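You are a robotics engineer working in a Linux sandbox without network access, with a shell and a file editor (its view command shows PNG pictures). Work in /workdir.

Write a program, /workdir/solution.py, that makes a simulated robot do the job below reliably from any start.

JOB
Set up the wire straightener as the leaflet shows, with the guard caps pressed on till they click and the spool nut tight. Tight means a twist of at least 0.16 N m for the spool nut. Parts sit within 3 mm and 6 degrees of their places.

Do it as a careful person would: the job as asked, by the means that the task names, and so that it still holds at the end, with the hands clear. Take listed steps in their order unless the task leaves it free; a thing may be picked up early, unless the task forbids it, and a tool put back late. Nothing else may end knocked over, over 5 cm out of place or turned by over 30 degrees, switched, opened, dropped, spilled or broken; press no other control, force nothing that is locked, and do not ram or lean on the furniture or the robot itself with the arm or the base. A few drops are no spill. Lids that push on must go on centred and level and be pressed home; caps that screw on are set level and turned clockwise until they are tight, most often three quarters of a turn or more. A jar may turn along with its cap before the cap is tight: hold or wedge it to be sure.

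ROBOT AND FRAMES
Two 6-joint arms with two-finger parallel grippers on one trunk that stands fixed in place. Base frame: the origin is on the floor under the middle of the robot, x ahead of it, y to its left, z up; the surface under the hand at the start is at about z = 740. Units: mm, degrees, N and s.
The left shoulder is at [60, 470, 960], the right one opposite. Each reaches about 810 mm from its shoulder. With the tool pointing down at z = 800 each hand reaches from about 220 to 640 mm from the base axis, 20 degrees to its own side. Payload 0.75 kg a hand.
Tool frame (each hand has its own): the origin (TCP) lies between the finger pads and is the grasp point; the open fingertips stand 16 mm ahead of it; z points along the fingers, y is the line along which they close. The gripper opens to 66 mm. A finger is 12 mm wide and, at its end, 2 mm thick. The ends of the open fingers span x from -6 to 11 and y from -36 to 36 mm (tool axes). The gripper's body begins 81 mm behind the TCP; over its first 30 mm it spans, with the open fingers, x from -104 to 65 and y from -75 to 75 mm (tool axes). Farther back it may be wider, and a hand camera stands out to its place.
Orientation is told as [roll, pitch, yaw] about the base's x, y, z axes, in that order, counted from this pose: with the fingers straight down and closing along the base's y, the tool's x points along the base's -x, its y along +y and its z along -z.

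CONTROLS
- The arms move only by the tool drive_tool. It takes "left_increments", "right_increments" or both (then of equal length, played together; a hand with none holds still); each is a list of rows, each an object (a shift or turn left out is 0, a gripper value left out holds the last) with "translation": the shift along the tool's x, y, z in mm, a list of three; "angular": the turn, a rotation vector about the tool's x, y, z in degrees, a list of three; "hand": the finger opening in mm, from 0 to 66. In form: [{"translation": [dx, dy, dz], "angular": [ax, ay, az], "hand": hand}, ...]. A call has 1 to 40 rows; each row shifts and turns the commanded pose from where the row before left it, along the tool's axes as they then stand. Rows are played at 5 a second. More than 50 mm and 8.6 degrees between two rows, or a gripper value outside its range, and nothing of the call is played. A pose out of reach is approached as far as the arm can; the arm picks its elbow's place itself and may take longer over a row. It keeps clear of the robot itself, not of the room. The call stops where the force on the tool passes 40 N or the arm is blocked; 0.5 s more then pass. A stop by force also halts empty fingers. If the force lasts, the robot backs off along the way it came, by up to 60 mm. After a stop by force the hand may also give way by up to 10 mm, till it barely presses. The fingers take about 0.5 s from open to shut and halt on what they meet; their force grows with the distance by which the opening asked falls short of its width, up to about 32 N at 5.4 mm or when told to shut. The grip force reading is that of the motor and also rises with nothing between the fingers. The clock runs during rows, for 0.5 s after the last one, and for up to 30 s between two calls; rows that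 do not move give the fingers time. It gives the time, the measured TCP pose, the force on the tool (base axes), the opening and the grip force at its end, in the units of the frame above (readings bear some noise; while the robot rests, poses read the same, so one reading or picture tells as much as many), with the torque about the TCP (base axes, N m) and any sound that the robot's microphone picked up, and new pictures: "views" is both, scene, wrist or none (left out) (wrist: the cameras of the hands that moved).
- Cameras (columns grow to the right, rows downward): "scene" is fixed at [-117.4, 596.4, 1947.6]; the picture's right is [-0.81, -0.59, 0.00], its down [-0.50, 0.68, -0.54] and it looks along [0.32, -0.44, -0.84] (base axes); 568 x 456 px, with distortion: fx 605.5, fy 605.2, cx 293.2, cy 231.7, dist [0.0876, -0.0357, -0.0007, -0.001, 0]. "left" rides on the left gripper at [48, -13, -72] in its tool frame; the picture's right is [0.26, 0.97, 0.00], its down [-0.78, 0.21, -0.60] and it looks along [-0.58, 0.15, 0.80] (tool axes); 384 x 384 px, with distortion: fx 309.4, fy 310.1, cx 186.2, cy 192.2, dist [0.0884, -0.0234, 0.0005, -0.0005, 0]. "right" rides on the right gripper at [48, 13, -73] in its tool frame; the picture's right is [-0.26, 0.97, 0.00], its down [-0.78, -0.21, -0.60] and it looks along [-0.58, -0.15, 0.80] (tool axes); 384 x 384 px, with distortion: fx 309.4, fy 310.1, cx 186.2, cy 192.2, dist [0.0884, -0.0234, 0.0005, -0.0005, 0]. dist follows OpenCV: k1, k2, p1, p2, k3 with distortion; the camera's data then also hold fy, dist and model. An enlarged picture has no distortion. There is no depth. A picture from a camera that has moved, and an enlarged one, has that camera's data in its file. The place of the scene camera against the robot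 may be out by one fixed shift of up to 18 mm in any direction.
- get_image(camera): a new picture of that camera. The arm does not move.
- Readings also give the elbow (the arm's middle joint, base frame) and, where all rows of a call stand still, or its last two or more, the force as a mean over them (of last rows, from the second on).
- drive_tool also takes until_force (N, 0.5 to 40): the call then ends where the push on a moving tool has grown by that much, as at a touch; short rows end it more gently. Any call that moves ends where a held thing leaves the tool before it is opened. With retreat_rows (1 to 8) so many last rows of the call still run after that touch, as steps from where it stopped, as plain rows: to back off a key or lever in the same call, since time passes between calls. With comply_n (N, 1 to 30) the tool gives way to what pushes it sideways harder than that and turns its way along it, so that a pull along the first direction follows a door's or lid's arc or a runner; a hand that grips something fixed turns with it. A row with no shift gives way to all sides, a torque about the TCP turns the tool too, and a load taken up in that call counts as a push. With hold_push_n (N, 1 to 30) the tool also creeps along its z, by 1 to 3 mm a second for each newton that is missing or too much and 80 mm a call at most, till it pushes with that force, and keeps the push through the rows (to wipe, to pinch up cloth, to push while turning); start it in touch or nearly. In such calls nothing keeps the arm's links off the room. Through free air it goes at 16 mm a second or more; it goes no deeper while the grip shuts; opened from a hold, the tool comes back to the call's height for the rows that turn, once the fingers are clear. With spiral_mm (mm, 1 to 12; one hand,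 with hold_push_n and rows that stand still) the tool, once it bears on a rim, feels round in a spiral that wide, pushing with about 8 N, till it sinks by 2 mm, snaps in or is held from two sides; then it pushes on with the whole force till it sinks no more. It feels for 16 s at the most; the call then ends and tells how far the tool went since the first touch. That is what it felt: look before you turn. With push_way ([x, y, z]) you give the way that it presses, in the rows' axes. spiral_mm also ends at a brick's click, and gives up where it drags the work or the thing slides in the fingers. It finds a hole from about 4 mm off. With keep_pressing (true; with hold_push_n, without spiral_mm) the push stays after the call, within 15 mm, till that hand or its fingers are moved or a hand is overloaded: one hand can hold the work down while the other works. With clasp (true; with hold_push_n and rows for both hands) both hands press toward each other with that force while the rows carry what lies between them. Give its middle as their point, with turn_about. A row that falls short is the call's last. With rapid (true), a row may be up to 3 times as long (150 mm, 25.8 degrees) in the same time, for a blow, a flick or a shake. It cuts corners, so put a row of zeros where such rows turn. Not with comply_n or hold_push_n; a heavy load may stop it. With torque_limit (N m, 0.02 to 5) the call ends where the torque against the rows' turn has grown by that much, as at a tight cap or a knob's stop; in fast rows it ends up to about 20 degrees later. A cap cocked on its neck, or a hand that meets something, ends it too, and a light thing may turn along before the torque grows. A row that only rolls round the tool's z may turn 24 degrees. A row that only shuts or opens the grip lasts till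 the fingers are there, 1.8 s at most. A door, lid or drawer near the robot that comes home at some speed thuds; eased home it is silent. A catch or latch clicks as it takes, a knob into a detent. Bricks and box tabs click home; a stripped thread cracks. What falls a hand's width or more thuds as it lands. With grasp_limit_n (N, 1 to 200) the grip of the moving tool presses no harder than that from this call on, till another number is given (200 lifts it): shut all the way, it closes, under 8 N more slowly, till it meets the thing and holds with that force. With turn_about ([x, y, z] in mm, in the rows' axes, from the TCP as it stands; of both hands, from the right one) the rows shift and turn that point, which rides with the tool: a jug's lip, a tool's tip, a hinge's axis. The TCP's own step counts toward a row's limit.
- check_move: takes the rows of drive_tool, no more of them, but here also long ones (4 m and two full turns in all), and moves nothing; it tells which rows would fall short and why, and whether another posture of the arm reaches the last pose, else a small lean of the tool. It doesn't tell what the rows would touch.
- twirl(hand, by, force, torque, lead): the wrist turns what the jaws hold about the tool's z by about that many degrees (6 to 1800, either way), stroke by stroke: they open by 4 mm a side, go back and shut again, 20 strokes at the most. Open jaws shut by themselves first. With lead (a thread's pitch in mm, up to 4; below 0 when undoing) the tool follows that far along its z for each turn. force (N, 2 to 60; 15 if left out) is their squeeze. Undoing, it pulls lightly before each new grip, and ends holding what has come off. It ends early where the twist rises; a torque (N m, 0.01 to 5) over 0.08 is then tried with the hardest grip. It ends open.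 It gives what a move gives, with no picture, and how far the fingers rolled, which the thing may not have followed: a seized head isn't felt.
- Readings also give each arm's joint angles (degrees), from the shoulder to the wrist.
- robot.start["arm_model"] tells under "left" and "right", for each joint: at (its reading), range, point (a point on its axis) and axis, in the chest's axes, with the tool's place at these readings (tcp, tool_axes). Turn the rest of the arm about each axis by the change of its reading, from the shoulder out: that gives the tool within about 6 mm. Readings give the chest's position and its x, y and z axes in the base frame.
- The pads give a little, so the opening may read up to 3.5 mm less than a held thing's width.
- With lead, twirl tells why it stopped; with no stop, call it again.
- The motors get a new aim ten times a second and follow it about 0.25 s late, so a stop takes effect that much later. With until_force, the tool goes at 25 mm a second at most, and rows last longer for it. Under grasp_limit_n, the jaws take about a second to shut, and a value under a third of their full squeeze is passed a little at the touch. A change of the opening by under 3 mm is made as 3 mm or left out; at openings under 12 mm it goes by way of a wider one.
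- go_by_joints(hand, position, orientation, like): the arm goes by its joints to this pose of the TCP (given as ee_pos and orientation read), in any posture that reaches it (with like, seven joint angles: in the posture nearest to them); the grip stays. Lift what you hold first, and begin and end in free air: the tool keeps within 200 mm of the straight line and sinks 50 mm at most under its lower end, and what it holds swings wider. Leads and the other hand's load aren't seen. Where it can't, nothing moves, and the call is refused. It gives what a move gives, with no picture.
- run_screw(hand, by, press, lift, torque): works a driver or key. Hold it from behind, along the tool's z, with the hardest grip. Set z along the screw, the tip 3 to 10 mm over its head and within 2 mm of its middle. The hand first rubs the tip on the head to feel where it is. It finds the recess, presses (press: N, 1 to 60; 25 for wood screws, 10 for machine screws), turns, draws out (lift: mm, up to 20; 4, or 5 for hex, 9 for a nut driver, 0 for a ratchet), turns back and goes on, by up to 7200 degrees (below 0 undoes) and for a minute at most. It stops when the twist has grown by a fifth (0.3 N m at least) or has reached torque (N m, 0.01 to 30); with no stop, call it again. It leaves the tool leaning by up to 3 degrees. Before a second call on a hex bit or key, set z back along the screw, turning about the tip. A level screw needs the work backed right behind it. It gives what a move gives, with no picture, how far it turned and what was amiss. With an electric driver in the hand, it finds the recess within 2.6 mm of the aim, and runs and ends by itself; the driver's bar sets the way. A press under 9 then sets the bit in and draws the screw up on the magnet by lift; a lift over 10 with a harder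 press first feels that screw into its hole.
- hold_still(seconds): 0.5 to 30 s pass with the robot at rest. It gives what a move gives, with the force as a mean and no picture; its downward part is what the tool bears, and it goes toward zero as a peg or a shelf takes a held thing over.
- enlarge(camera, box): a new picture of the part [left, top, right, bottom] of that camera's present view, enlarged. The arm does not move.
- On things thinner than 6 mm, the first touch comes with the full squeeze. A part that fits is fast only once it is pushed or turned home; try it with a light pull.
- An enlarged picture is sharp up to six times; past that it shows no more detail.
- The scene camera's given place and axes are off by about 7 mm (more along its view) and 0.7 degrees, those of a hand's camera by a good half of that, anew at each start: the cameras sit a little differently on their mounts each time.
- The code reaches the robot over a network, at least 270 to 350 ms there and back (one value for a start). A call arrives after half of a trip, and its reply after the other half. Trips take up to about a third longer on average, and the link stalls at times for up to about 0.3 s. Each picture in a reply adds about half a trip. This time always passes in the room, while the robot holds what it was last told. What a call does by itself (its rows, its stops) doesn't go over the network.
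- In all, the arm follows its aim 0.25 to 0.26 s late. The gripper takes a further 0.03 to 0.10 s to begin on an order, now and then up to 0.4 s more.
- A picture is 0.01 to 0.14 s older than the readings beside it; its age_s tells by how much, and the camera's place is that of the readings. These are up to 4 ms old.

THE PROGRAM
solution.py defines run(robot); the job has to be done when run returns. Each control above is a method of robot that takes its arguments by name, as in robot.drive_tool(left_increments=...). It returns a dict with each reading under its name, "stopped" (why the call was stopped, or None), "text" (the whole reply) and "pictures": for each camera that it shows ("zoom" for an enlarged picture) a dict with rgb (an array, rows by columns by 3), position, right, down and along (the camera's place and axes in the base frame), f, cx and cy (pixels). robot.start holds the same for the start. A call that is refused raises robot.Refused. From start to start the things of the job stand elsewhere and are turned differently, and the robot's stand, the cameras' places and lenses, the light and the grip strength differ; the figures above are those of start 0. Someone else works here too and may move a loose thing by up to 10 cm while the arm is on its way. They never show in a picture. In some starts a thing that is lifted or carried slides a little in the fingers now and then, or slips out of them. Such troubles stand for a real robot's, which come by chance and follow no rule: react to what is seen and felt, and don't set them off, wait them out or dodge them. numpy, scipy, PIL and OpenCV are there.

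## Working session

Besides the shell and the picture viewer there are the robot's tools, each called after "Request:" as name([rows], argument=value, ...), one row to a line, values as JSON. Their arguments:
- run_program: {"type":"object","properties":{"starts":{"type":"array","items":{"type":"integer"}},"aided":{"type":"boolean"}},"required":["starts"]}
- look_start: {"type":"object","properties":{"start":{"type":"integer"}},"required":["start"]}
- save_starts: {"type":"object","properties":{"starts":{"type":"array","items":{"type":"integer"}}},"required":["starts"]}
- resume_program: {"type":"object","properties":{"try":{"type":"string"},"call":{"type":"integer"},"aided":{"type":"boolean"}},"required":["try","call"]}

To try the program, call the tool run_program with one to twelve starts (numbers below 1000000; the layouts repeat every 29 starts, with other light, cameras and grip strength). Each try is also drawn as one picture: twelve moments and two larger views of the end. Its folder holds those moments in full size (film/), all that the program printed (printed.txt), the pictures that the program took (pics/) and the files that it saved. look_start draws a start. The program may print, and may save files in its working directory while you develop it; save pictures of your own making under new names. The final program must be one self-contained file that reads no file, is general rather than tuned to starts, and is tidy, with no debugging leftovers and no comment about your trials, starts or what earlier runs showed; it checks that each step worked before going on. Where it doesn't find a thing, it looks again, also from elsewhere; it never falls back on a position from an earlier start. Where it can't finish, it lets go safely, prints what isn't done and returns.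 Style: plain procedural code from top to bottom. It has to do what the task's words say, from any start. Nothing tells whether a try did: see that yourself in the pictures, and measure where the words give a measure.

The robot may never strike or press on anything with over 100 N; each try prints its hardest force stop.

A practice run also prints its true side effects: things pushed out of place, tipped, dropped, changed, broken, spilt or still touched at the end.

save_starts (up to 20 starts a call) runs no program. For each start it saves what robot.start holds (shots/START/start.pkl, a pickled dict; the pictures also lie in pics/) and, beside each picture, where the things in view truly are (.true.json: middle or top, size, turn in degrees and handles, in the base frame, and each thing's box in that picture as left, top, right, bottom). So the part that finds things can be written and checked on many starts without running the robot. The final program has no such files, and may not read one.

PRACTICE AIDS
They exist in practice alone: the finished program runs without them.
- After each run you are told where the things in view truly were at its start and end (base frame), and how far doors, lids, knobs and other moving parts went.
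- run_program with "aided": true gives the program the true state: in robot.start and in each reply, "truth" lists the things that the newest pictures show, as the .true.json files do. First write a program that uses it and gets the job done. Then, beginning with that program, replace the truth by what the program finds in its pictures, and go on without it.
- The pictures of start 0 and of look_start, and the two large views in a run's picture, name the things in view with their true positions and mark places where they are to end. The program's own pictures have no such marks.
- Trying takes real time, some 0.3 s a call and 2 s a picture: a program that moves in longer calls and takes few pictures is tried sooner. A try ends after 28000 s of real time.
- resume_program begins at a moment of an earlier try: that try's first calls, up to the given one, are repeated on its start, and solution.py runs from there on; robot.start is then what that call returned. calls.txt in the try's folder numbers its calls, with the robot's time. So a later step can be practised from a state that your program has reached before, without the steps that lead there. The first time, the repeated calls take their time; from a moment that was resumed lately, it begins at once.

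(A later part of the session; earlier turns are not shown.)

```bash
cd /workdir; cat src/g_plan.py src/h_act.py
```

```text
# ---------------------------------------------------------------- planning how to carry a part
# A grip is the tool's pose in a part's frame: one of the part's symmetries, then a hold.
# Costs add up the risks of a carry: a straight elbow, little room, a steep tilt, a shallow hold.

PAD = 2.75
FINGER_GAP = 3.5
# how far above its seat a part meets its peg or slot, and the heights to which it may be lowered before it is let go, pressed or turned
ENTRY = {"guide": (11, [0]), "brass roller": (17.9, [0, 4, 8]), "nylon roller": (17.9, [0, 4, 8]), "guard": (16, [0, 4]),
         "cap": (10, [3]), "ring": (59, [0, 10, 20, 32]), "spool": (49, [0, 10, 20]), "nut": (15, [10])}


def symmetries(kind):
    turns = spin(2, np.arange(0, 360, 12 if kind in LATHES else 180) * DEG)
    return np.concatenate([turns, spin(0, np.pi) @ turns]) if kind in EITHER_WAY_UP else turns


def holds(kind):
    """The holds on a part, with its width and a cost for each. Where the hand leans, the depth is that of the higher finger."""
    _, _, _, width, height = SIZES[kind]
    if kind == "guard":
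        places = [(shift(x, 0, -(width / 2 + FINGER_GAP) * np.tan(abs(lean) * DEG)), lean, width, abs(x) / 25 + abs(lean) / 4)
                  for x in (-36, -18, 0, 18, 36) for lean in (-9, -6, -3, 0, 3, 6, 9)]
    elif kind == "guide":
        places = [(shift(0, 0, height) @ spin(2, np.pi / 2), 0, 8, 0), (shift(0, 0, height), 0, width, 0.3)]
    else:
        places = [(shift(0, 0, height), 0, width, 0)]
    tilts = np.arange(-180, 180, 6) if kind != "guard" else np.arange(-36, 37, 6)
    depths = ((-1.5, 4), (1.5, 2.5), (4, 0.7), (7.5, 0))[kind != "guide":]
    options = [(place @ spin(0, lean * DEG) @ hand_pose(0, tilt * DEG) @ shift(-PAD, 0, depth - 16.3), across, cost + shallow)
               for place, lean, across, cost in places for tilt in tilts for depth, shallow in depths]
    return [np.array(column) for column in zip(*options)]


def grip_costs(arm, part, pose, rise, options, tilt=40):
    """What each hold costs on a part at this pose, with room to rise from there, and the best symmetry for it."""
    frames, widths, own = options
    poses = pose @ symmetries(part["kind"])[:, None] @ frames
    costs = np.full(poses.shape[:2], np.inf)
    usable = poses[..., 2, 2] < -0.55
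    usable[usable] = reachable(arm, poses[usable]) & reachable(arm, shift(0, 0, rise) @ poses[usable])
    blocks = [one for one in obstacles(part) if level_gap(pose[:3, 3], [one]) < (260 if one[6] > 800 else 150)]
    for width in np.unique(widths):
        use = usable & (widths == width)
        if use.any():
            q = tool_angles(arm, poses[use]) / DEG
            spare = headroom(poses[use], min(66, width + 2 * FINGER_GAP), blocks)
            costs[use] = (np.where(spare > 0, 4 / (1 + np.abs(spare)), np.inf) + np.maximum(0, (64 - q[:, 2]) / 14) ** 2
                          + ((np.pi - slant(poses[use])) / (tilt * DEG)) ** 2 + (q[:, 3] / 60) ** 2 + (q[:, 5] / 150) ** 2
                          + np.minimum(1, np.abs(q - arm["q"] / DEG).max(1) / 20))
    return costs.min(0) + own / 2, costs.argmin(0)


def grounded(part):
    """A loose part's pose, moved up or down onto what it lies on, unless something holds it higher."""
    above = floor_gap(part["kind"], part["pose"])
    above -= (RAILS - BOARD) * (part["kind"] == "guard" and above > 5)
    return shift(0, 0, -above * (above < 8 and (part["kind"] != "guide" or above > -7))) @ part["pose"]


def free_spots(part):
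    """A few places on the bare table with room for a part: some between the arms, some near the part."""
    spots = SCENE["spots"]
    spots = spots[level_gap(spots, obstacles(part)).min(1) > SIZES[part["kind"]][0] + 22]
    far = np.linalg.norm(spots[:, None] - [arm["shoulder"] for arm in ARMS.values()], axis=2)
    chosen = []
    for rank in (far.max(1), np.abs(far.min(1) - 500) + np.linalg.norm(spots - part["pose"][:3, 3], axis=1) / 3):
        for _ in range(min(4, len(spots))):
            chosen.append(spots[np.argmin(rank + sum(999 * (np.linalg.norm(spots - spot, axis=1) < 55) for spot in chosen))])
    return chosen


def stopovers(part):
    """Poses in which a part can be set down on the table, to be taken again in another way or by the other hand."""
    kind, lean = part["kind"], slant(part["pose"])
    yaws = np.arange(0, 180 if kind in EITHER_WAY_UP + ("guard",) else 360, 60) * DEG
    rots = list(spin(2, yaws[:3])) if kind == "guide" else [np.eye(4)] * (kind in LATHES)
    if kind in ("guard", "guide") or 0.6 < lean < (2.1 if kind in EITHER_WAY_UP else 4):
        rots += list(spin(2, yaws) @ spin(1, {"guard": 0, "guide": np.pi / 2}.get(kind, min(lean, np.pi / 2))))
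    return [resting(kind, rot, spot) for spot in free_spots(part) for rot in rots]


def plan(part, seat, doubt):
    """The first carry on the cheapest way to a seat, or None. Doubt shuffles the costs, to try other holds."""
    kind, base = part["kind"], SCENE["base"]
    options = holds(kind)
    entry, lifts = ENTRY[kind]
    stations = [{"pose": grounded(part), "seat": None, "lift": 0}] + [{"pose": base @ seat, "seat": seat, "lift": lift} for lift in lifts]
    goals = np.arange(1, len(stations))
    for more in (False, True):
        if more:
            slots = [shift(x, y, 0) for x, y in SLOTS if kind == "guide" and not taken(shift(x, y, 0), part)]
            stations += [{"pose": base @ slot, "seat": slot, "lift": 0} for slot in slots]
            stations += [{"pose": pose, "seat": None, "lift": 0} for pose in stopovers(part)]
        for station in stations:
            if "costs" not in station:
                rise, tilt = (30, 40) if station["seat"] is None else (entry + 15 - station["lift"], 16 if kind == "cap" else 32)
                both = [grip_costs(arm, part, shift(0, 0, station["lift"]) @ station["pose"], rise, options, tilt) for arm in ARMS.values()]
                station["costs"], station["turns"] = (np.concatenate(column) for column in zip(*both))
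                wobbly = kind == "guide" and station["seat"] is None and station is not stations[0] and station["pose"][2, 2] > 0.9
                station["costs"] += max(0, station["lift"] - lifts[0]) / (entry / 2) + 6 * wobbly + doubt
        costs = np.array([station["costs"] for station in stations])
        steps = 3 + np.array([(row + costs).min(1) for row in costs])
        left = np.where(np.isin(np.arange(len(stations)), goals), 0, np.inf)
        for _ in range(3):
            left = np.minimum(left, (steps + left).min(1))
        stop = 1 + np.argmin((steps[0] + left)[1:])
        if steps[0, stop] + left[stop] < costs[0].min() + costs[goals].min() + 9:
            break
    total = steps[0, stop] + left[stop]
    if np.isinf(total):
        return None
    choice = np.argmin(costs[0] + costs[stop])
    hand, hold = divmod(choice, len(options[0]))
    grip, put = (symmetries(kind)[stations[k]["turns"][choice]] @ options[0][hold] for k in (0, stop))
    return dict(stations[stop], arm=list(ARMS.values())[hand], grip=grip, put=put, width=options[1][hold], cost=total)


def taken(seat, part):
    """Whether another part is on this seat."""
    return any(other is not part and other["seat"] is not None and np.allclose(other["seat"], seat) for other in SCENE["parts"])


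# ---------------------------------------------------------------- taking, carrying and placing

PITCH = 1.25
TIGHT = 0.18


def raised(pose, height):
    return shift(0, 0, height) @ pose


def off(arm, goal):
    """Where the fingers are, counted from a goal."""
    return tool_pose(arm)[:3, 3] - goal[:3, 3]


def close_up(arm, part):
    return snap(arm, middle(part), SIZES[part["kind"]][0] * 1.2 + 14)


def examine(arm, part):
    """Reads a loose part's pose from close by. Tells whether it is still about where it was."""
    kind, pic = part["kind"], close_up(arm, part)
    found = read_part(kind, pic, [part["pose"]] + (guesses(kind, {"place": middle(part)}) if kind in LATHES else []))
    trace("examine", pic["id"], kind, "%.2f" % found["worth"], np.round(middle(found) - middle(part), 1), round(slant(found["pose"]) / DEG), "gap %.1f" % floor_gap(kind, found["pose"]))
    if found["worth"] > LIKELY - 0.12:
        part.update(found)
    return found["worth"] > LIKELY - 0.12


def draw_guard_near(guard):
    """Slides a guard that lies at the edge of reach toward the robot, with both fingertips behind its far edge."""
    arm, on_rails = ARMS["right"], floor_gap("guard", guard["pose"]) > 5
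    pull = min(40, carry(inv(SCENE["boards"][1]), middle(guard))[0] - 52) if on_rails else 40
    if pull < 10 or np.linalg.norm((middle(guard) - arm["shoulder"])[:2]) < 590:
        return
    travel(take_turn(arm), within_reach(arm, aim(arm, middle(guard), 0, 45 * DEG, 180)), 66)
    if not examine(arm, guard):
        return
    across = unit(guard["pose"][:3, 1] * np.sign(guard["pose"][0, 1]) * (1, 1, 0))
    hook = shift(*middle(guard) + 47 * across - (3 + 3 * on_rails) * UP) @ hand_pose(heading(across), 36 * DEG) @ shift(-7.7, 0, -16.3)
    if reachable(arm, hook) and travel(arm, raised(hook, 25), 36):
        straight(arm, hook, pace=6, free=False)
        settle(arm, hook, (3, 2.5), 2)
        trace("hook", np.round(off(arm, hook), 1), arm["force"], "q2", round(arm["q"][2] / DEG))
        hook = shift(*-(pull + 9) * across) @ hook
        straight(arm, hook, pace=4, free=False)
        trace("pulled", pull, np.round(off(arm, hook), 1), arm["force"])
        guard["pose"] = shift(*-(pull - off(arm, hook) @ across) * across) @ guard["pose"]
        straight(arm, raised(tool_pose(arm), 30), pace=8, free=False)


def approach(part, seat, failures):
    """Brings a hand over a part and plans its carry from what is seen there. Gives the plan, or None."""
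    doubt = SCENE["dice"].random(2 * len(holds(part["kind"])[0])) * min(failures, 3)
    for look in range(3):
        move = plan(part, seat, doubt)
        if move is None:
            trace("NO PLAN")
            return None
        arm, over = take_turn(move["arm"]), raised(part["pose"] @ move["grip"], 36 if part["kind"] == "spool" else 28)
        step = gap(tool_pose(arm), over)
        if look and np.linalg.norm(step[:3]) < 16 and np.linalg.norm(step[3:]) < 20 * DEG:
            break
        travel(arm, over, 66)
        if not examine(arm, part):
            return None
    trace("plan", arm["hand"], "%.1f" % move["cost"], "tilt %.0f > %.0f" % tuple(180 - slant(p) / DEG for p in (over, move["pose"] @ move["put"])), "lift", move["lift"], "seat" if move["seat"] is not None else np.round(move["pose"][:3, 3]))
    return move


def take(arm, part, move):
    """Closes the fingers on a part and lifts it, noting its pose in the tool's frame. Tells whether it is held."""
    grip, opening = part["pose"] @ move["grip"], move["width"] + 2 * FINGER_GAP
    tips = carry(grip, finger_corners(opening, 1, 16.3))[:, 2].min()
    clear = raised(grip, np.clip(carry(part["pose"], part_points(part["kind"]))[:, 2].max() + 4 - tips, 4, 24))
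    straight(arm, clear, opening=opening)
    settle(arm, clear, (1.5, 3), 3)
    straight(arm, grip, pace=6, free=False)
    settle(arm, grip, (1.5, 1.3), 2)
    trace("take", np.round(off(arm, grip), 1), end=" ")
    move["held"] = inv(tool_pose(arm)) @ part["pose"]
    move["held"][1, 3] = inv(move["grip"])[1, 3]
    set_fingers(arm, 0, 2)
    SCENE["load"] = arm, part, move
    trace("width %.1f" % (arm["width"] - move["width"]))
    if not holding(arm, move):
        let_go(arm, opening)
        return False
    straight(arm, raised(grip, 30), pace=8, free=False)
    return holding(arm, move)


def holding(arm, move):
    return -3.8 < arm["width"] - move["width"] < 1.5


def let_go(arm, opening, rise=28):
    set_fingers(arm, opening, 2)
    SCENE["load"] = None
    straight(arm, raised(tool_pose(arm), rise), pace=8, free=False)


def see_held(arm, part, move):
    """Looks where the held part is in the fingers, as it may have slid. Tells whether it was seen there."""
    tool, model = tool_pose(arm), part_model(part["kind"])
    part["pose"] = tool @ move["held"]
    pic = close_up(arm, part)
    found = fit([(pic, model)], part["pose"], [1, 1, 1, 0.03, 0.03, 0.03], pic["f"] / 80)
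    for twist in (0, -10, 10, -25, 25) if found["score"] < 0.68 else ():
        start = seek(pic, model, tool @ shift(PAD, 0, 10) @ spin(1, twist * DEG) @ shift(-PAD, 0, -10) @ move["held"], pic["f"] / 12)
        other = fit([(pic, model)], start, [3, 3, 3, 0.1, 0.1, 0.1], 12)
        turned = np.linalg.norm(gap(part["pose"], other["pose"])[3:])
        found = other if other["score"] > found["score"] + 0.03 + turned / 4 else found
    trace("held", pic["id"], "%.2f" % found["score"], np.round((inv(tool) @ found["pose"] - move["held"])[:3, 3], 1), np.round(move["held"][:3, :3] @ gap(part["pose"], found["pose"])[3:] / DEG, 1))
    if found["score"] > 0.5:
        part["pose"], move["held"] = found["pose"], inv(tool) @ found["pose"]
    return found["score"] > 0.5


def move_base(pose):
    """Notes a new pose of the base, and of all that is on it."""
    SCENE["base"] = pose
    for part in SCENE["parts"]:
        if part["seat"] is not None:
            part["pose"] = pose @ part["seat"]


def check_base(arm, carried=None):
    """Fits the base anew from where the hand is. Tells whether nothing in the picture speaks against its noted pose."""
    pic, base, spread = snap(arm), SCENE["base"], [2, 2, 1, 0.005, 0.005, 0.015]
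    if carried:
        cover(pic, carry(carried["pose"], part_points(carried["kind"])), 3)
    found = fit([(pic, base_edges)], base, spread, 8, levelled(base))
    if found["score"] < 0.7:
        other = fit([(pic, base_edges)], seek(pic, base_edges, base, 24), spread, 4, levelled(base))
        found = other if other["score"] > found["score"] + 0.1 else found
    if found["score"] < 0.62:
        other = see_base(pic)
        found = other if other["score"] > 0.66 and other["count"] > 80 else found
    trace("base", pic["id"], "%.2f %.0f" % (found["score"], found["count"]), np.round(gap(SCENE["base"], found["pose"]) / np.r_[1, 1, 1, DEG, DEG, DEG], 1))
    clear = found["score"] > 0.58 and found["count"] > 45 or found["score"] > 0.74 and found["count"] > 12
    if clear and abs(found["pose"][2, 3] - PLATE) < 4.5:
        move_base(found["pose"])
    return found["score"] > 0.5 or found["count"] <= 40 * found["score"]


def locate_base(arm):
    """Makes sure where the base is, with an empty hand and from higher up."""
    look_at(arm, SCENE["base"][:3, 3], 30, 320)
    found = None if check_base(arm) else find_base(arm)
    if found:
        move_base(levelled(found["pose"]))


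def feel_in(arm, goal, entry, lift, patience):
    """Lowers a held part over its peg or into its slot, circling where it sticks. Tells whether it got down.
    It gives up after as many rounds as its patience, unless the part has begun to go in."""
    ready = raised(goal, entry + 3)
    straight(arm, ready, pace=6)
    settle(arm, ready, (0.9, 1.5), 3)
    trace("ready", np.round(off(arm, ready), 1))
    lead = np.zeros(3)
    for rounds, radius in enumerate((0, 0, 0.8, 1.5, 2.2, 1.2, 3), 1):
        angles = np.linspace(0, 2 * np.pi, 12 if radius else 3)
        lead[2] = min(off(arm, goal)[2], entry) - 0.5
        poses = frame(pos=lead + radius * np.c_[np.cos(angles), np.sin(angles), 0 * angles]) @ goal
        reply = follow(arm, tool_angles(arm, poses), free=False, push=np.minimum(np.arange(len(poses)) * 1.5, 3))
        trace("feel", radius, np.round(off(arm, raised(goal, entry)), 1), arm["force"])
        height, before = off(arm, goal)[2], entry + 1
        while lift + 1.5 < height < before - 4 and not reply["stopped"]:
            reply = straight(arm, raised(goal, max(lift, height - 8 - 2 * max(0, entry - 6 - height))), pace=5, free=False)
            height, before = off(arm, goal)[2], height
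            trace("down", np.round(off(arm, raised(goal, lift)), 1), arm["force"])
        if height < lift + 2 or reply["stopped"] or rounds >= patience and height > entry - 1.2:
            break
        lead[:2] = np.clip(lead[:2] - 0.7 * (off(arm, goal)[:2] - (radius, 0)) / (1 + radius / 2), -3.5, 3.5)
    return off(arm, goal)[2] < lift + 2 and np.linalg.norm(off(arm, goal)[:2]) < 4


def work_down(arm, goal, entry, lift):
    """Feels for the way in at the goal, then at spots round it. Tells whether the held part got down."""
    for k, spot in enumerate(((0, 0), (0, 1.8), (0, -1.8), (1.6, 0), (-1.6, 0), (1.4, 2.6), (-1.4, 2.6), (-1.4, -2.6), (1.4, -2.6))):
        if feel_in(arm, shift(*SCENE["base"][:3, :2] @ spot) @ goal, entry, lift, 3 if k else 4):
            return True
        if off(arm, goal)[2] < entry - 4 or arm["width"] < 3:
            break
        straight(arm, raised(tool_pose(arm), entry + 3 - off(arm, goal)[2]), pace=6, free=False)
    return False


def press_home(arm):
    """Pushes a held cap down on its post, harder and harder, until it is heard to snap on. Tells whether it was."""
    SCENE["sounds"], last, start = [], False, tool_pose(arm)
    for push in (8, 12, 16, 20, 25):
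        goal = raised(start, off(arm, start)[2] - 2.5)
        reply = follow(arm, tool_angles(arm, np.array([goal] * 3)), free=False, push=push - np.array([4, 1, 1]))
        miss = off(arm, start)
        trace("press", push, np.round(miss, 1), arm["force"], reply.get("heard"))
        if last or reply["stopped"] or np.linalg.norm(miss[:2]) > 4.5 or miss[2] < -10:
            break
        last = snapped()
    follow(arm, [arm["q"]], free=False, push=4)
    return snapped()


def snapped():
    """Whether the last sound was that of a cap going on, not coming off."""
    return SCENE["sounds"][-1:] in (["snap"], ["click"])


def put_on(arm, part, move, sure):
    """Carries a held part to its seat and lets it go there. Tells whether it went on.
    Unless the base's place is sure, the part is not lowered where the picture speaks against that place."""
    kind, seat = part["kind"], move["seat"]
    entry, turned = ENTRY[kind][0], seat @ move["put"] @ inv(move["grip"])
    tries = 0
    for _ in range(5):
        goal = SCENE["base"] @ turned @ inv(move["held"])
        if tries == 2 or not workable(arm, part, raised(goal, move["lift"])):
            return False
        if not travel(arm, raised(goal, entry + 15)) or not holding(arm, move) or not see_held(arm, part, move):
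            return False
        if not check_base(arm, part) and not sure:
            return False
        goal = SCENE["base"] @ turned @ inv(move["held"])
        if np.linalg.norm(off(arm, raised(goal, entry + 15))) > 10 or not workable(arm, part, raised(goal, move["lift"])):
            continue
        if work_down(arm, goal, entry, move["lift"]) and (kind != "cap" or press_home(arm)):
            let_go(arm, move["width"] + 2 * FINGER_GAP)
            part.update(seat=seat, pose=SCENE["base"] @ seat)
            return True
        straight(arm, raised(tool_pose(arm), entry + 15 - off(arm, goal)[2]), pace=6, free=False)
        tries += 1
    return False


def workable(arm, part, pose):
    """Whether the hand can go to a pose that differs a little from the planned one."""
    q = tool_angles(arm, pose)
    fine = (q > JOINT_LOW - 5 * DEG).all() and (q < JOINT_HIGH + 2 * DEG).all() and headroom(pose[None], arm["width"], obstacles(part))[0] > -2.5
    if not fine: trace("UNWORKABLE", np.round(q / DEG), headroom(pose[None], arm["width"], obstacles(part)))
    return fine


def set_down(arm, part, move, poses):
    """Carries a held part to the first of these poses on the table that the hand gets to, and lets it go there."""
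    for pose in poses:
        goal = pose @ inv(move["held"])
        if travel(arm, raised(goal, 20)) or not holding(arm, move):
            break
        SCENE["spots"] = SCENE["spots"][np.linalg.norm(SCENE["spots"] - pose[:3, 3], axis=1) > 50]
    if holding(arm, move):
        see_held(arm, part, move)
        above = floor_gap(part["kind"], goal @ move["held"])
        goal = raised(goal, -above * (above < 8))
        straight(arm, raised(goal, 5), pace=6)
        straight(arm, raised(goal, -1.5), pace=3, free=False)
        trace("set down", np.round(off(arm, goal), 1))
    part["pose"] = tool_pose(arm) @ move["held"]
    let_go(arm, move["width"] + 2 * FINGER_GAP)


def put_aside(arm, part, move):
    """Sets a held part down on the handiest free spot, the way up that it would have on its seat."""
    kind = part["kind"]
    options = [inv(move["held"])[None], np.array([move["width"]]), np.zeros(1)]
    poses = [resting(kind, flat_pose(0, 0, 0, heading(move["pose"][:, 0]) + yaw * DEG), spot) for spot in free_spots(part) for yaw in (0, -45, 45)]
    costs, turns = np.hstack([grip_costs(arm, part, pose, 30, options) for pose in poses])
    best = np.argmin(costs)
    trace("put aside", costs[best])
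    set_down(arm, part, move, [poses[best] @ symmetries(kind)[int(turns[best])]] * int(np.isfinite(costs[best])) + [move["from"]])


def height_on_seat(arm, part, heights):
    """Looks how far above its seat a part is, starting from these heights; None where it is not on its peg."""
    set_fingers(arm, 66)
    seated = SCENE["base"] @ part["seat"]
    pic, model = snap(arm, carry(seated, UP * (np.mean(heights) + 16 * (part["kind"] == "guide"))), SIZES[part["kind"]][0] * 1.2 + 14), part_model(part["kind"])
    fits = [fit([(pic, model)], raised(seated, height), [0.7, 0.7, 3, 0.03, 0.03, 0.02], pic["f"] / 50) for height in heights]
    found = max(fits, key=lambda one: one["score"])
    step = gap(seated, found["pose"])
    trace("placed", pic["id"], "%.2f" % found["score"], np.round(step / np.r_[1, 1, 1, DEG, DEG, DEG], 1))
    part["pose"] = found["pose"] if found["score"] > 0.5 else part["pose"]
    return step[2] if found["score"] > 0.5 and np.linalg.norm(step[:2]) < 4 else None


def in_place(arm, part):
    """Checks that a part that was let go has come to sit on its seat, from elsewhere too. The nut need only be on its thread."""
    if part["kind"] == "cap":
        return snapped()
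    set_fingers(arm, 66)
    for again in (False, True):
        if again:
            look_at(arm, carry(SCENE["base"], part["seat"][:3, 3]), 45, 190)
        check_base(arm)
        height = height_on_seat(arm, part, (5, 10) if part["kind"] == "nut" else (0, 5, 10))
        if height is not None and height < (13 if part["kind"] == "nut" else 2.8):
            return True
    return False


def install(kind, seat):
    """Brings a part of this kind onto a seat, by way of the table if need be. Gives the part, or None."""
    last = SCENE["boards"][kind in ("guard", "brass roller", "nylon roller")][:3, 3]
    part, failures = None, 0
    for _ in range(12):
        if not any(part is known for known in SCENE["parts"]):
            part = search(kind, last)
        if part is None or failures > 6:
            return None
        if kind == "guard":
            draw_guard_near(part)
        last, move = middle(part), approach(part, seat, failures)
        if move is None:
            forget([part])
            failures += 1
            continue
        arm, move["from"] = move["arm"], grounded(part)
        if not take(arm, part, move):
            failures += 1
        elif move["seat"] is None:
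            set_down(arm, part, move, [move["pose"] @ move["put"] @ inv(move["grip"]), move["from"]])
        elif not put_on(arm, part, move, failures > 0 or kind == "guard"):
            failures += 1
            if arm["width"] > 3:
                put_aside(arm, part, move)
            else:
                last, SCENE["load"] = np.r_[tool_pose(arm)[:2, 3], BOARD], None
                forget([part])
            locate_base(arm)
        elif not in_place(arm, part):
            failures += 1
            part["seat"] = None
        elif np.allclose(move["seat"], seat):
            return part
    return None


# ---------------------------------------------------------------- the nut

def stroke_poses(arm, nut):
    """The tool's poses, in the base's frame from the nut's middle, for the longest clockwise stroke with little tilt."""
    best, most = None, 0
    for tilt in range(0, 49, 4):
        poses = shift(0, 0, 3) @ hand_pose(outward(arm, middle(nut)) + np.arange(120, -121, -6) * DEG, tilt * DEG) @ shift(-PAD, 0, 4.5 - 16.3)
        seated = shift(*carry(SCENE["base"], nut["seat"][:3, 3])) @ poses
        good = reachable(arm, seated) & reachable(arm, raised(seated, 25)) & (headroom(seated, 39, obstacles(nut)) > 0.5)
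        ends = np.flatnonzero(np.diff(np.r_[0, good, 0])).reshape(-1, 2)
        for first, last in ends:
            if (last - first - 6) / (1 + (tilt / 25) ** 2) > most:
                best, most = poses[first:last], (last - first - 6) / (1 + (tilt / 25) ** 2)
    return most, best


def tighten(nut):
    """Turns the nut down in strokes until it sits on the spool and has twice held out against more than enough twist."""
    choices = [stroke_poses(arm, nut) for arm in ARMS.values()]
    arm, (worth, poses) = max(zip(ARMS.values(), choices), key=lambda choice: choice[1][0])
    if worth == 0:
        return False
    take_turn(arm)
    sweep = 6 * (len(poses) - 1)
    trace("strokes", arm["hand"], sweep, "tilt", round(180 - slant(poses[0]) / DEG))
    height, stops, misses = 10, 0, 0
    for _ in range(14):
        travel(arm, shift(*middle(nut)) @ raised(poses[len(poses) // 2], 24), 66)
        check_base(arm)
        seen = height_on_seat(arm, nut, (height - 1.5, height + 1.5))
        height = height if seen is None else seen
        if stops > 1 and height < 4.5 or misses > 2:
            break
        centre = middle(nut) + (seen is None) * height * UP
        travel(arm, shift(*centre) @ raised(poses[0], 18), 39)
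        for stroke in range(int(np.ceil(np.clip(height / PITCH / 2, 1.3, 2) * 360 / sweep))):
            path = shift(*centre) @ poses
            if stroke:
                follow(arm, tool_angles(arm, path[::-1]), free=False)
            else:
                straight(arm, path[0], pace=6, free=False)
            settle(arm, path[0], (1.5, 1.5), 2)
            end = turn_nut(arm, path)
            set_fingers(arm, 39, 2)
            stops, misses = (stops + 1) * (end == "tight"), (misses + 1) * (end == "lost")
            if end != "free":
                break
            sunk = 0.85 * PITCH * sweep / 360 * (height > 1)
            height, centre = height - sunk, centre - sunk * UP
        straight(arm, raised(tool_pose(arm), 22), pace=8, free=False)
    return stops > 1 and height < 4.5


def turn_nut(arm, path):
    """One stroke. Tells how it ended: the nut ran "free", was "tight", or the hold on it was "lost"."""
    set_fingers(arm, 0, 2)
    if not -4 < arm["width"] - SIZES["nut"][3] < 1.5:
        trace("NUT MISSED", arm["width"])
        return "lost"
    reply = follow(arm, tool_angles(arm, path[1:]), free=False, push=1, torque_limit=TIGHT)
    trace("stroke", arm["width"], np.round(off(arm, path[-1]), 1), reply.get("heard"))
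    return "free" if not reply["stopped"] else "tight" if "torque" in reply["stopped"] else "lost"
```

```bash
cd /workdir; cat tmp/t8.py; ./py tmp/t8.py 023_start158 48 49 50 52 53 54; ls runs/023_start158/pics | tail -40; cat src/f_survey.py
```

```text
from ol import *
D=load(sys.argv[1])
mont([show(D['pics'][int(i)],1,label=' #'+i) for i in sys.argv[2:]],3,'tmp/a.png')
209_zoom.json
209_zoom.png
211_zoom.json
211_zoom.png
213_zoom.json
213_zoom.png
216_zoom.json
216_zoom.png
220_zoom.json
220_zoom.png
223_zoom.json
223_zoom.png
226_zoom.json
226_zoom.png
229_zoom.json
229_zoom.png
233_zoom.json
233_zoom.png
236_zoom.json
236_zoom.png
240_zoom.json
240_zoom.png
244_zoom.json
244_zoom.png
247_zoom.json
247_zoom.png
250_zoom.json
250_zoom.png
253_zoom.json
253_zoom.png
255_zoom.json
255_zoom.png
258_zoom.json
258_zoom.png
260_zoom.json
260_zoom.png
262_zoom.json
262_zoom.png
264_zoom.json
264_zoom.png


# ---------------------------------------------------------------- finding things
# An obstacle is an upright block with rounded corners: x, y, yaw, half length, half width, rounding, top.

MAP_CORNER, MAP_STEP, MAP_SHAPE = np.array([150.0, -640.0]), 2.0, (640, 400)
TRUNK = (0, 0, 0, 130, 620, 0, 836)
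LIKELY, SURE = 0.88, 1.13
BRASS = ("brass roller", "nut")
LEANS = {"brass roller": (30, 90), "nylon roller": (30, 90), "cap": (30, 90, 150), "ring": (22,), "spool": (14, 90), "nut": (20, 50, 160)}


def block(pose, x, y, hx, hy, rounding, top):
    return (*carry(pose, (x, y, 0))[:2], heading(pose[:, 0]), hx, hy, rounding, top)


def level_gap(pts, blocks):
    """How far points are from each block's outline, seen from above; below zero inside."""
    x, y, yaw, hx, hy, rounding, _ = np.array(blocks, np.float32).T
    dx, dy = np.float32(pts[..., :1]) - x, np.float32(pts[..., 1:2]) - y
    a, b = np.abs(dx * np.cos(yaw) + dy * np.sin(yaw)) - hx, np.abs(dy * np.cos(yaw) - dx * np.sin(yaw)) - hy
    return np.hypot(np.maximum(a, 0), np.maximum(b, 0)) + np.minimum(np.maximum(a, b), 0) - rounding


def part_block(part):
    pose = part["pose"]
    pts = carry(pose, part_points(part["kind"]))
    if part["kind"] in LATHES and abs(pose[2, 2]) > 0.8:
        return block(pose, 0, 0, 0, 0, np.linalg.norm(pts[:, :2] - pose[:2, 3], axis=1).max(), pts[:, 2].max())
    (x, y), size, angle = cv2.minAreaRect(np.float32(pts[:, :2]))
    return x, y, angle * DEG, size[0] / 2, size[1] / 2, 0, pts[:, 2].max()


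def floors():
    """The level tops that a part may lie on."""
    return ([block(board, 0, 0, 120, 120, 0, BOARD) for board in SCENE["boards"]] + [block(SCENE["base"], 0, 0, 160, 45, 0, PLATE)])


def obstacles(without=None):
    base = SCENE["base"]
    out = floors() + [TRUNK] + SCENE["fixtures"] + [part_block(part) for part in SCENE["parts"] if part is not without]
    for x, y, wide, shoulder, _, tip in PEGS:
        out += [block(base, x, y, 0, 0, wide, PLATE + shoulder), block(base, x, y, 0, 0, 5, PLATE + tip)]
    return out


def headroom(poses, opening, blocks):
    """How much room the hand has to spare at each pose. Farther from the fingertips it needs more."""
    hand = hand_points(opening)
    pts = np.float32(poses[:, :3, :3] @ hand.T + poses[:, :3, 3:]).transpose(0, 2, 1)
    room = 2 * (pts[..., 2] - TABLE)
    for one in blocks:
        low = pts[..., 2] < one[6] + 20
        room[low] = np.minimum(room[low], np.maximum(level_gap(pts[low], [one])[:, 0], 2 * (pts[low][:, 2] - one[6])))
    return (room / (1 + 0.035 * (16.3 - hand[:, 2]))).min(1) - 1.5


def floor_gap(kind, pose):
    """How far a part at this pose is above whatever is under it."""
    pts, tops = carry(pose, part_points(kind)), floors()
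    return (pts[:, 2] - np.where(level_gap(pts, tops) < -4, [top[6] for top in tops], TABLE).max(1)).min()


def top_view(pics):
    """The colours of the table from above, cell by cell from the nearest picture, and the cells' places."""
    cols, rows = np.meshgrid(np.arange(MAP_SHAPE[1]), np.arange(MAP_SHAPE[0]))
    cells = np.dstack([MAP_CORNER[0] + cols * MAP_STEP, MAP_CORNER[1] + rows * MAP_STEP, np.full(MAP_SHAPE, BOARD)])
    colours, nearest = np.zeros(cells.shape, np.float32), np.full(MAP_SHAPE, np.inf)
    for pic in pics:
        seen = carry(inv(pic["camera"]), cells)
        uv, far = pixels(pic, seen), np.linalg.norm(seen, axis=2)
        use = in_view(pic, uv) & (seen[..., 2] > 50) & (far < nearest)
        layers = np.dstack(log_colours(pic, 1))
        wood = (pic["free"] > 0) & (layers[..., 2] > 0.2) & (layers[..., 2] < 0.6)
        layers[..., 0] -= np.median(layers[..., 0][wood]) if wood.any() else 5
        colours[use], nearest[use] = sample(layers, uv)[use], far[use]
    return cells, colours, np.isfinite(nearest)


def find_board(cells, felt, known, side):
    """The pose of the square of felt on one side of the table, or None."""
    vote = np.float32(np.where(felt, 1, -1) * known)
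    middle = (MAP_SHAPE[1] / 2, MAP_SHAPE[0] / 2)
    best, most = None, 0.45 * 114 ** 2
    for angle in np.arange(-44, 45, 1.0):
        warp = cv2.getRotationMatrix2D(middle, angle, 1) + [(0, 0, 120), (0, 0, 0)]
        turned = cv2.warpAffine(vote * (cells[..., 1] * side > 0), warp, (MAP_SHAPE[1] + 240, MAP_SHAPE[0]))
        score = 2 * cv2.boxFilter(turned, -1, (114, 114), normalize=False) - cv2.boxFilter(turned, -1, (124, 124), normalize=False)
        _, peak, _, spot = cv2.minMaxLoc(score)
        if peak > most:
            cell = cv2.invertAffineTransform(warp) @ (spot[0] - 0.5, spot[1] - 0.5, 1)
            best, most = flat_pose(*(MAP_CORNER + cell * MAP_STEP), BOARD, angle * DEG), peak
    return best


def map_table(pics):
    """Finds the boards with their rack and rails, the leaflet, and the bare table. Tells whether both boards were seen."""
    cells, colours, known = top_view(pics)
    bright, red, yellow = np.moveaxis(colours, -1, 0)
    grey = known & (np.abs(red) < 0.13) & (np.abs(yellow - 0.05) < 0.13)
    boards = [find_board(cells, grey & (bright < -0.12), known, side) for side in (1, -1)]
    if any(board is None for board in boards):
        return False
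    SCENE["boards"] = boards
    fixtures = [block(boards[0], -75, -52.5, 17, 60, 0, 763), (400, boards[1][1, 3] - 500, 0, 900, 200, 0, 2000)]
    fixtures += [block(boards[1], 80, y, 41, 6, 0, RAILS) for y in (-42, 42)]
    front = min(board[0, 3] for board in boards)
    _, felt_red, felt_yellow = np.median(colours[known & (level_gap(cells, floors()[:2]).min(2) < -20)], 0)
    red, yellow = red - felt_red, yellow - felt_yellow
    paper = known & (np.abs(red) < 0.08) & (np.abs(yellow + 0.02) < 0.09) & (bright > -0.6)
    paper &= (level_gap(cells, floors()).min(2) > 15) & (cells[..., 0] > front) & (np.abs(cells[..., 1]) < 420)
    _, labels, stats, _ = cv2.connectedComponentsWithStats(cv2.morphologyEx(np.uint8(paper), cv2.MORPH_OPEN, np.ones((4, 4), np.uint8)))
    leaflet = cells[np.isin(labels, 1 + np.flatnonzero(stats[1:, 4] > 900))]
    for y in np.unique(leaflet[:, 1] // 40) * 40 + 20:
        foot = leaflet[np.abs(leaflet[:, 1] - y) <= 20, 0].min()
        fixtures += [(foot + 200 + back, y, 0, 200, 20, 0, top) for back, top in ((0, 860), (30, 1015))]
    wood = known & (yellow > 0.09) & (yellow - 1.2 * red < 0.32) & (red > 0) & (cells[..., 0] > front - 200)
    room = cv2.distanceTransform(cv2.medianBlur(np.uint8(wood), 7), cv2.DIST_L2, 5) * MAP_STEP
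    SCENE.update(fixtures=fixtures, spots=cells[::8, ::8][room[::8, ::8] > 36] - (0, 0, BOARD - TABLE))
    return True


def tinted(pic, kind, blur=1.0):
    """The pixels that have the colour of this kind of part."""
    bright, red, yellow = log_colours(pic, blur)
    golden = (yellow - 1.2 * red > 0.38) & (red > -0.08)
    if kind in ("nylon roller", "cap", "spool"):
        tone = bright - yellow if kind == "nylon roller" else bright + np.maximum(red, 0)
        small = np.uint8(cv2.resize(np.where(pic["free"] > 0, tone, np.median(tone[pic["free"] > 0])), (48, 48), interpolation=cv2.INTER_AREA) * 40)
        tone = tone - cv2.resize(cv2.medianBlur(small, 31 if kind == "spool" else 15), tone.shape[::-1]) / 40
        mask = (tone > 0.28) & (yellow < 0.2) if kind == "nylon roller" else (tone < -0.6) & (yellow < 0.35) & (yellow > -0.2) & (red > -0.2)
        mask |= (kind == "spool") & golden
    elif kind == "guard":
        mask = (red > 0.4) & (red < 0.8) & (yellow > 0.45) & (yellow - 1.2 * red < 0.38)
    else:
        mask = yellow < -0.25 if kind == "guide" else red > 0.8 if kind == "ring" else golden
    return np.uint8(mask & (pic["free"] > 0))


def blobs(pic, kind):
    """The places where a picture shows a patch with the colour and about the size of this kind of part."""
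    mask = cv2.morphologyEx(tinted(pic, kind), cv2.MORPH_OPEN, np.ones((3, 3), np.uint8))
    join = 21 if kind == "guard" else 5
    count, labels = cv2.connectedComponents(cv2.morphologyEx(mask, cv2.MORPH_CLOSE, np.ones((join, join), np.uint8)))
    width = SIZES[kind][3]
    height = {"guide": 780, "guard": 765, "spool": 770}.get(kind, 757)
    found = []
    for label in range(1, count):
        uv = np.argwhere(labels == label)[:, ::-1]
        place = ground(pic, uv.mean(0), height)
        scale = carry(inv(pic["camera"]), place)[2] / pic["f"]
        short, long = np.sort(cv2.minAreaRect(np.float32(uv))[1]) * scale
        area = len(uv) * scale ** 2 / width ** 2
        shaped = area > 1 and short < 100 if kind == "guard" else 0.3 < area < 3 and short > 0.4 * width and long < 2.6 * width
        whole = in_view(pic, np.vstack([uv + step for step in ((3, 0), (-3, 0), (0, 3), (0, -3))])).all()
        if shaped and 150 < place[0] < 900 and abs(place[1]) < 640:
            found.append({"place": place, "whole": whole, "spread": ground(pic, uv, height), "low": ground(pic, uv.mean(0), BOARD)})
    return found


def discs(pic):
    """The place, if any, where a picture shows a level disc like the spool's flange, which may shine in any shade of grey."""
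    centres = np.stack(np.meshgrid(*[np.arange(12, 374, 3.0)] * 2), -1).reshape(-1, 2)
    places = ground(pic, centres, BOARD + 30)
    keep = in_view(pic, centres) & (np.linalg.norm(places - pic["camera"][:3, 3], axis=1) < 420) & (places[:, 0] > 150)
    if not keep.any():
        return []
    places, rim = places[keep], project(pic, places[keep, None] + circle_edge((0, 0, 0), 27, 24, ANY)[:, :3])
    along = unit(np.roll(rim, 1, 1) - np.roll(rim, -1, 1))[..., None]
    gx, gy = (sample(cv2.GaussianBlur(pic[k] * (pic["gain"] * pic["free"])[..., None], (0, 0), 1.5), rim) for k in ("gx", "gy"))
    across, aslant = (np.linalg.norm(a * along[:, :, 1] + b * along[:, :, 0], axis=2) for a, b in ((gx, -gy), (gy, gx)))
    score = np.maximum(0, (across - 2 * aslant) / (across + 2)).mean(1)
    return [{"place": places[score.argmax()] - 9 * UP, "whole": True}] * int(score.max() > 0.42)


def resting(kind, rot, place):
    """The pose of a part that is turned so and lies on whatever is under the place."""
    pose = frame(rot[:3, :3], place)
    return shift(0, 0, -floor_gap(kind, pose)) @ pose


def guesses(kind, blob):
    """The poses in which the part may be lying where a blob was seen, the usual one first."""
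    place = blob["place"]
    if kind == "guard":
        (x, y), size, angle = cv2.minAreaRect(np.float32(blob["spread"][:, :2]))
        pose = flat_pose(x, y, 764, angle * DEG + (size[1] > size[0]) * np.pi / 2)
        return [pose @ shift(along * max(0, 168 - max(size)) / 2, 0, dz) for dz in (0, -16) for along in (0, -1, 1)]
    if kind == "guide":
        flat = [resting(kind, spin(2, yaw) @ spin(1, np.pi / 2), blob["low"]) @ shift(0, 0, -13) for yaw in np.arange(18) * 20 * DEG]
        return [flat_pose(place[0], place[1], 762, yaw) for yaw in np.arange(90, 270, 20) * DEG] + flat
    rots = [np.eye(4)] + [spin(0, np.pi)] * (kind not in EITHER_WAY_UP)
    for lean in LEANS[kind]:
        yaws = np.arange(0, 180 if kind in EITHER_WAY_UP else 360, 22.5) if lean == 90 else np.arange(0, 360, 45 if lean > 20 else 72)
        rots += [spin(2, yaw * DEG) @ spin(1, lean * DEG) for yaw in yaws]
    return [resting(kind, rot, place) for rot in rots]


def overlap(pic, mask, kind, pose):
    """How well a part's outline at this pose agrees with the patch of its colour, from 0 to 1."""
    shape = np.zeros_like(mask)
    cv2.fillConvexPoly(shape, cv2.convexHull(np.int32(project(pic, carry(pose, part_points(kind)[:30 if kind == "guide" else None])))), 1)
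    shape &= pic["free"]
    near = cv2.dilate(shape, np.ones((25, 25), np.uint8))
    return (shape & mask).sum() / max((shape | (mask & near)).sum(), 1)


def read_part(kind, pic, poses):
    """The best fit of a part to a picture of it, starting from each of these poses. Level poses are preferred."""
    model, mask = part_model(kind), tinted(pic, kind, 2)
    reach = (20 if kind == "spool" else 10) * pic["f"] / np.linalg.norm(poses[0][:3, 3] - pic["camera"][:3, 3])
    fits = []
    for pose in poses:
        level = np.abs(pose[2, :3]).max() > 0.999
        found = fit([(pic, model)], seek(pic, model, pose, reach), np.r_[6, 6, 6, 0.012 + 0.2 * (np.abs(pose[2, :3]) if level else np.ones(3))], 12)
        found["worth"] = found["score"] + 0.2 * overlap(pic, mask, kind, found["pose"]) + 0.2 * np.log(np.clip(found["count"], 1, 150) / 100) + 0.15 * level
        fits.append(found)
        if len(fits) > 1 and max(found["worth"] for found in fits) > SURE:
            break
    best = max(fits, key=lambda found: found["worth"])
    pose = best["pose"]
    if kind in LATHES and abs(pose[2, 2]) < 0.999:
        pose = pose @ spin(2, heading(pose[2]))
    return {"kind": kind, "pose": pose, "worth": best["worth"], "seat": None}


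def middle(part):
    return carry(part["pose"], (0, 0, 16 * (part["kind"] == "guide")))


def forget(parts):
    SCENE["parts"] = [part for part in SCENE["parts"] if not any(part is other for other in parts)]


def loose_parts(kind):
    """The known parts of a kind that are not in place yet, the surest first."""
    return sorted((part for part in SCENE["parts"] if part["kind"] == kind and part["seat"] is None), key=lambda part: -part["worth"])


def scan(arm, kinds, wanted):
    """Looks for new parts of these kinds, at the places that are wanted, from where the hand is. Gives the picture."""
    view = snap(arm)
    for kind in kinds:
        for blob in blobs(view, kind) + (discs(view) if kind == "spool" else []):
            uv = tuple(project(view, blob["place"]))
            outlines = [cv2.convexHull(np.float32(project(view, carry(part["pose"], part_points(part["kind"]))))) for part in SCENE["parts"]]
            near = [part for part, outline in zip(SCENE["parts"], outlines) if cv2.pointPolygonTest(outline, uv, True) > -5]
            known = any(part["seat"] is not None or part["worth"] > SURE - 0.08 for part in near)
            if known or not wanted(blob["place"]) or not (blob["whole"] or kind == "guard"):
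                continue
            pic = snap(arm, blob["place"], SIZES[kind][0] * 1.2 + 18)
            part = max((read_part(alike, pic, guesses(alike, blob)) for alike in (BRASS if kind in BRASS else [kind])), key=lambda part: part["worth"])
            trace("scan", pic["id"], kind, part["kind"], np.round(middle(part)), round(slant(part["pose"]) / DEG), "%.2f" % part["worth"])
            if part["worth"] > max([LIKELY] + [other["worth"] for other in near]):
                forget(near)
                SCENE["parts"].append(part)
    return view


def survey():
    """Maps the table and notes the parts on and round the boards. Tells whether the map is complete."""
    pics = []
    for more in ((0, 0, 0), (50, 60, 40)):
        for arm, kinds in zip(ARMS.values(), (("spool", "ring", "guide", "nut", "cap"), ("guard", "brass roller", "nylon roller"))):
            for x, y, tilt in ((330, 380, -15), (470, 380, -15), (470, 180, -15), (330, 180, -15), (280, 40, -15), (400, 0, 0)):
                place = np.add((x, y, 1000), more) * (1, arm["side"], 1)
                travel(arm, within_reach(arm, shift(*place) @ hand_pose(0, tilt * DEG)), 66)
                pics.append(scan(arm, kinds, lambda spot: y > 100 < spot[1] * arm["side"] and spot[0] < SCENE["base"][0, 3] + 230))
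            park(arm)
        if map_table(pics):
            return True
    return False


def search(kind, near):
    """Looks over the table twice, outward from a place, until a loose part of this kind is known. Gives it, or None."""
    targets = [near]
    for xs, ys in (((-170, -45, 80), range(-480, 481, 160)), ((-110, 15, 130), range(-400, 401, 160))):
        targets += sorted((np.array([SCENE["boards"][0][0, 3] + x, y, BOARD]) for x in xs for y in ys), key=lambda p: np.linalg.norm(p - near))
    for target in targets:
        if loose_parts(kind):
            break
        arm = ARMS["left" if target[1] > 0 else "right"]
        look_at(arm, target, np.clip(np.linalg.norm((target - arm["shoulder"])[:2]) / 12 - 16, 0, 42), 290)
        scan(arm, [kind], lambda place: level_gap(place, [b for b in SCENE["fixtures"] if b[6] > 800]).min() > 0)
    return (loose_parts(kind) or [None])[0]
```

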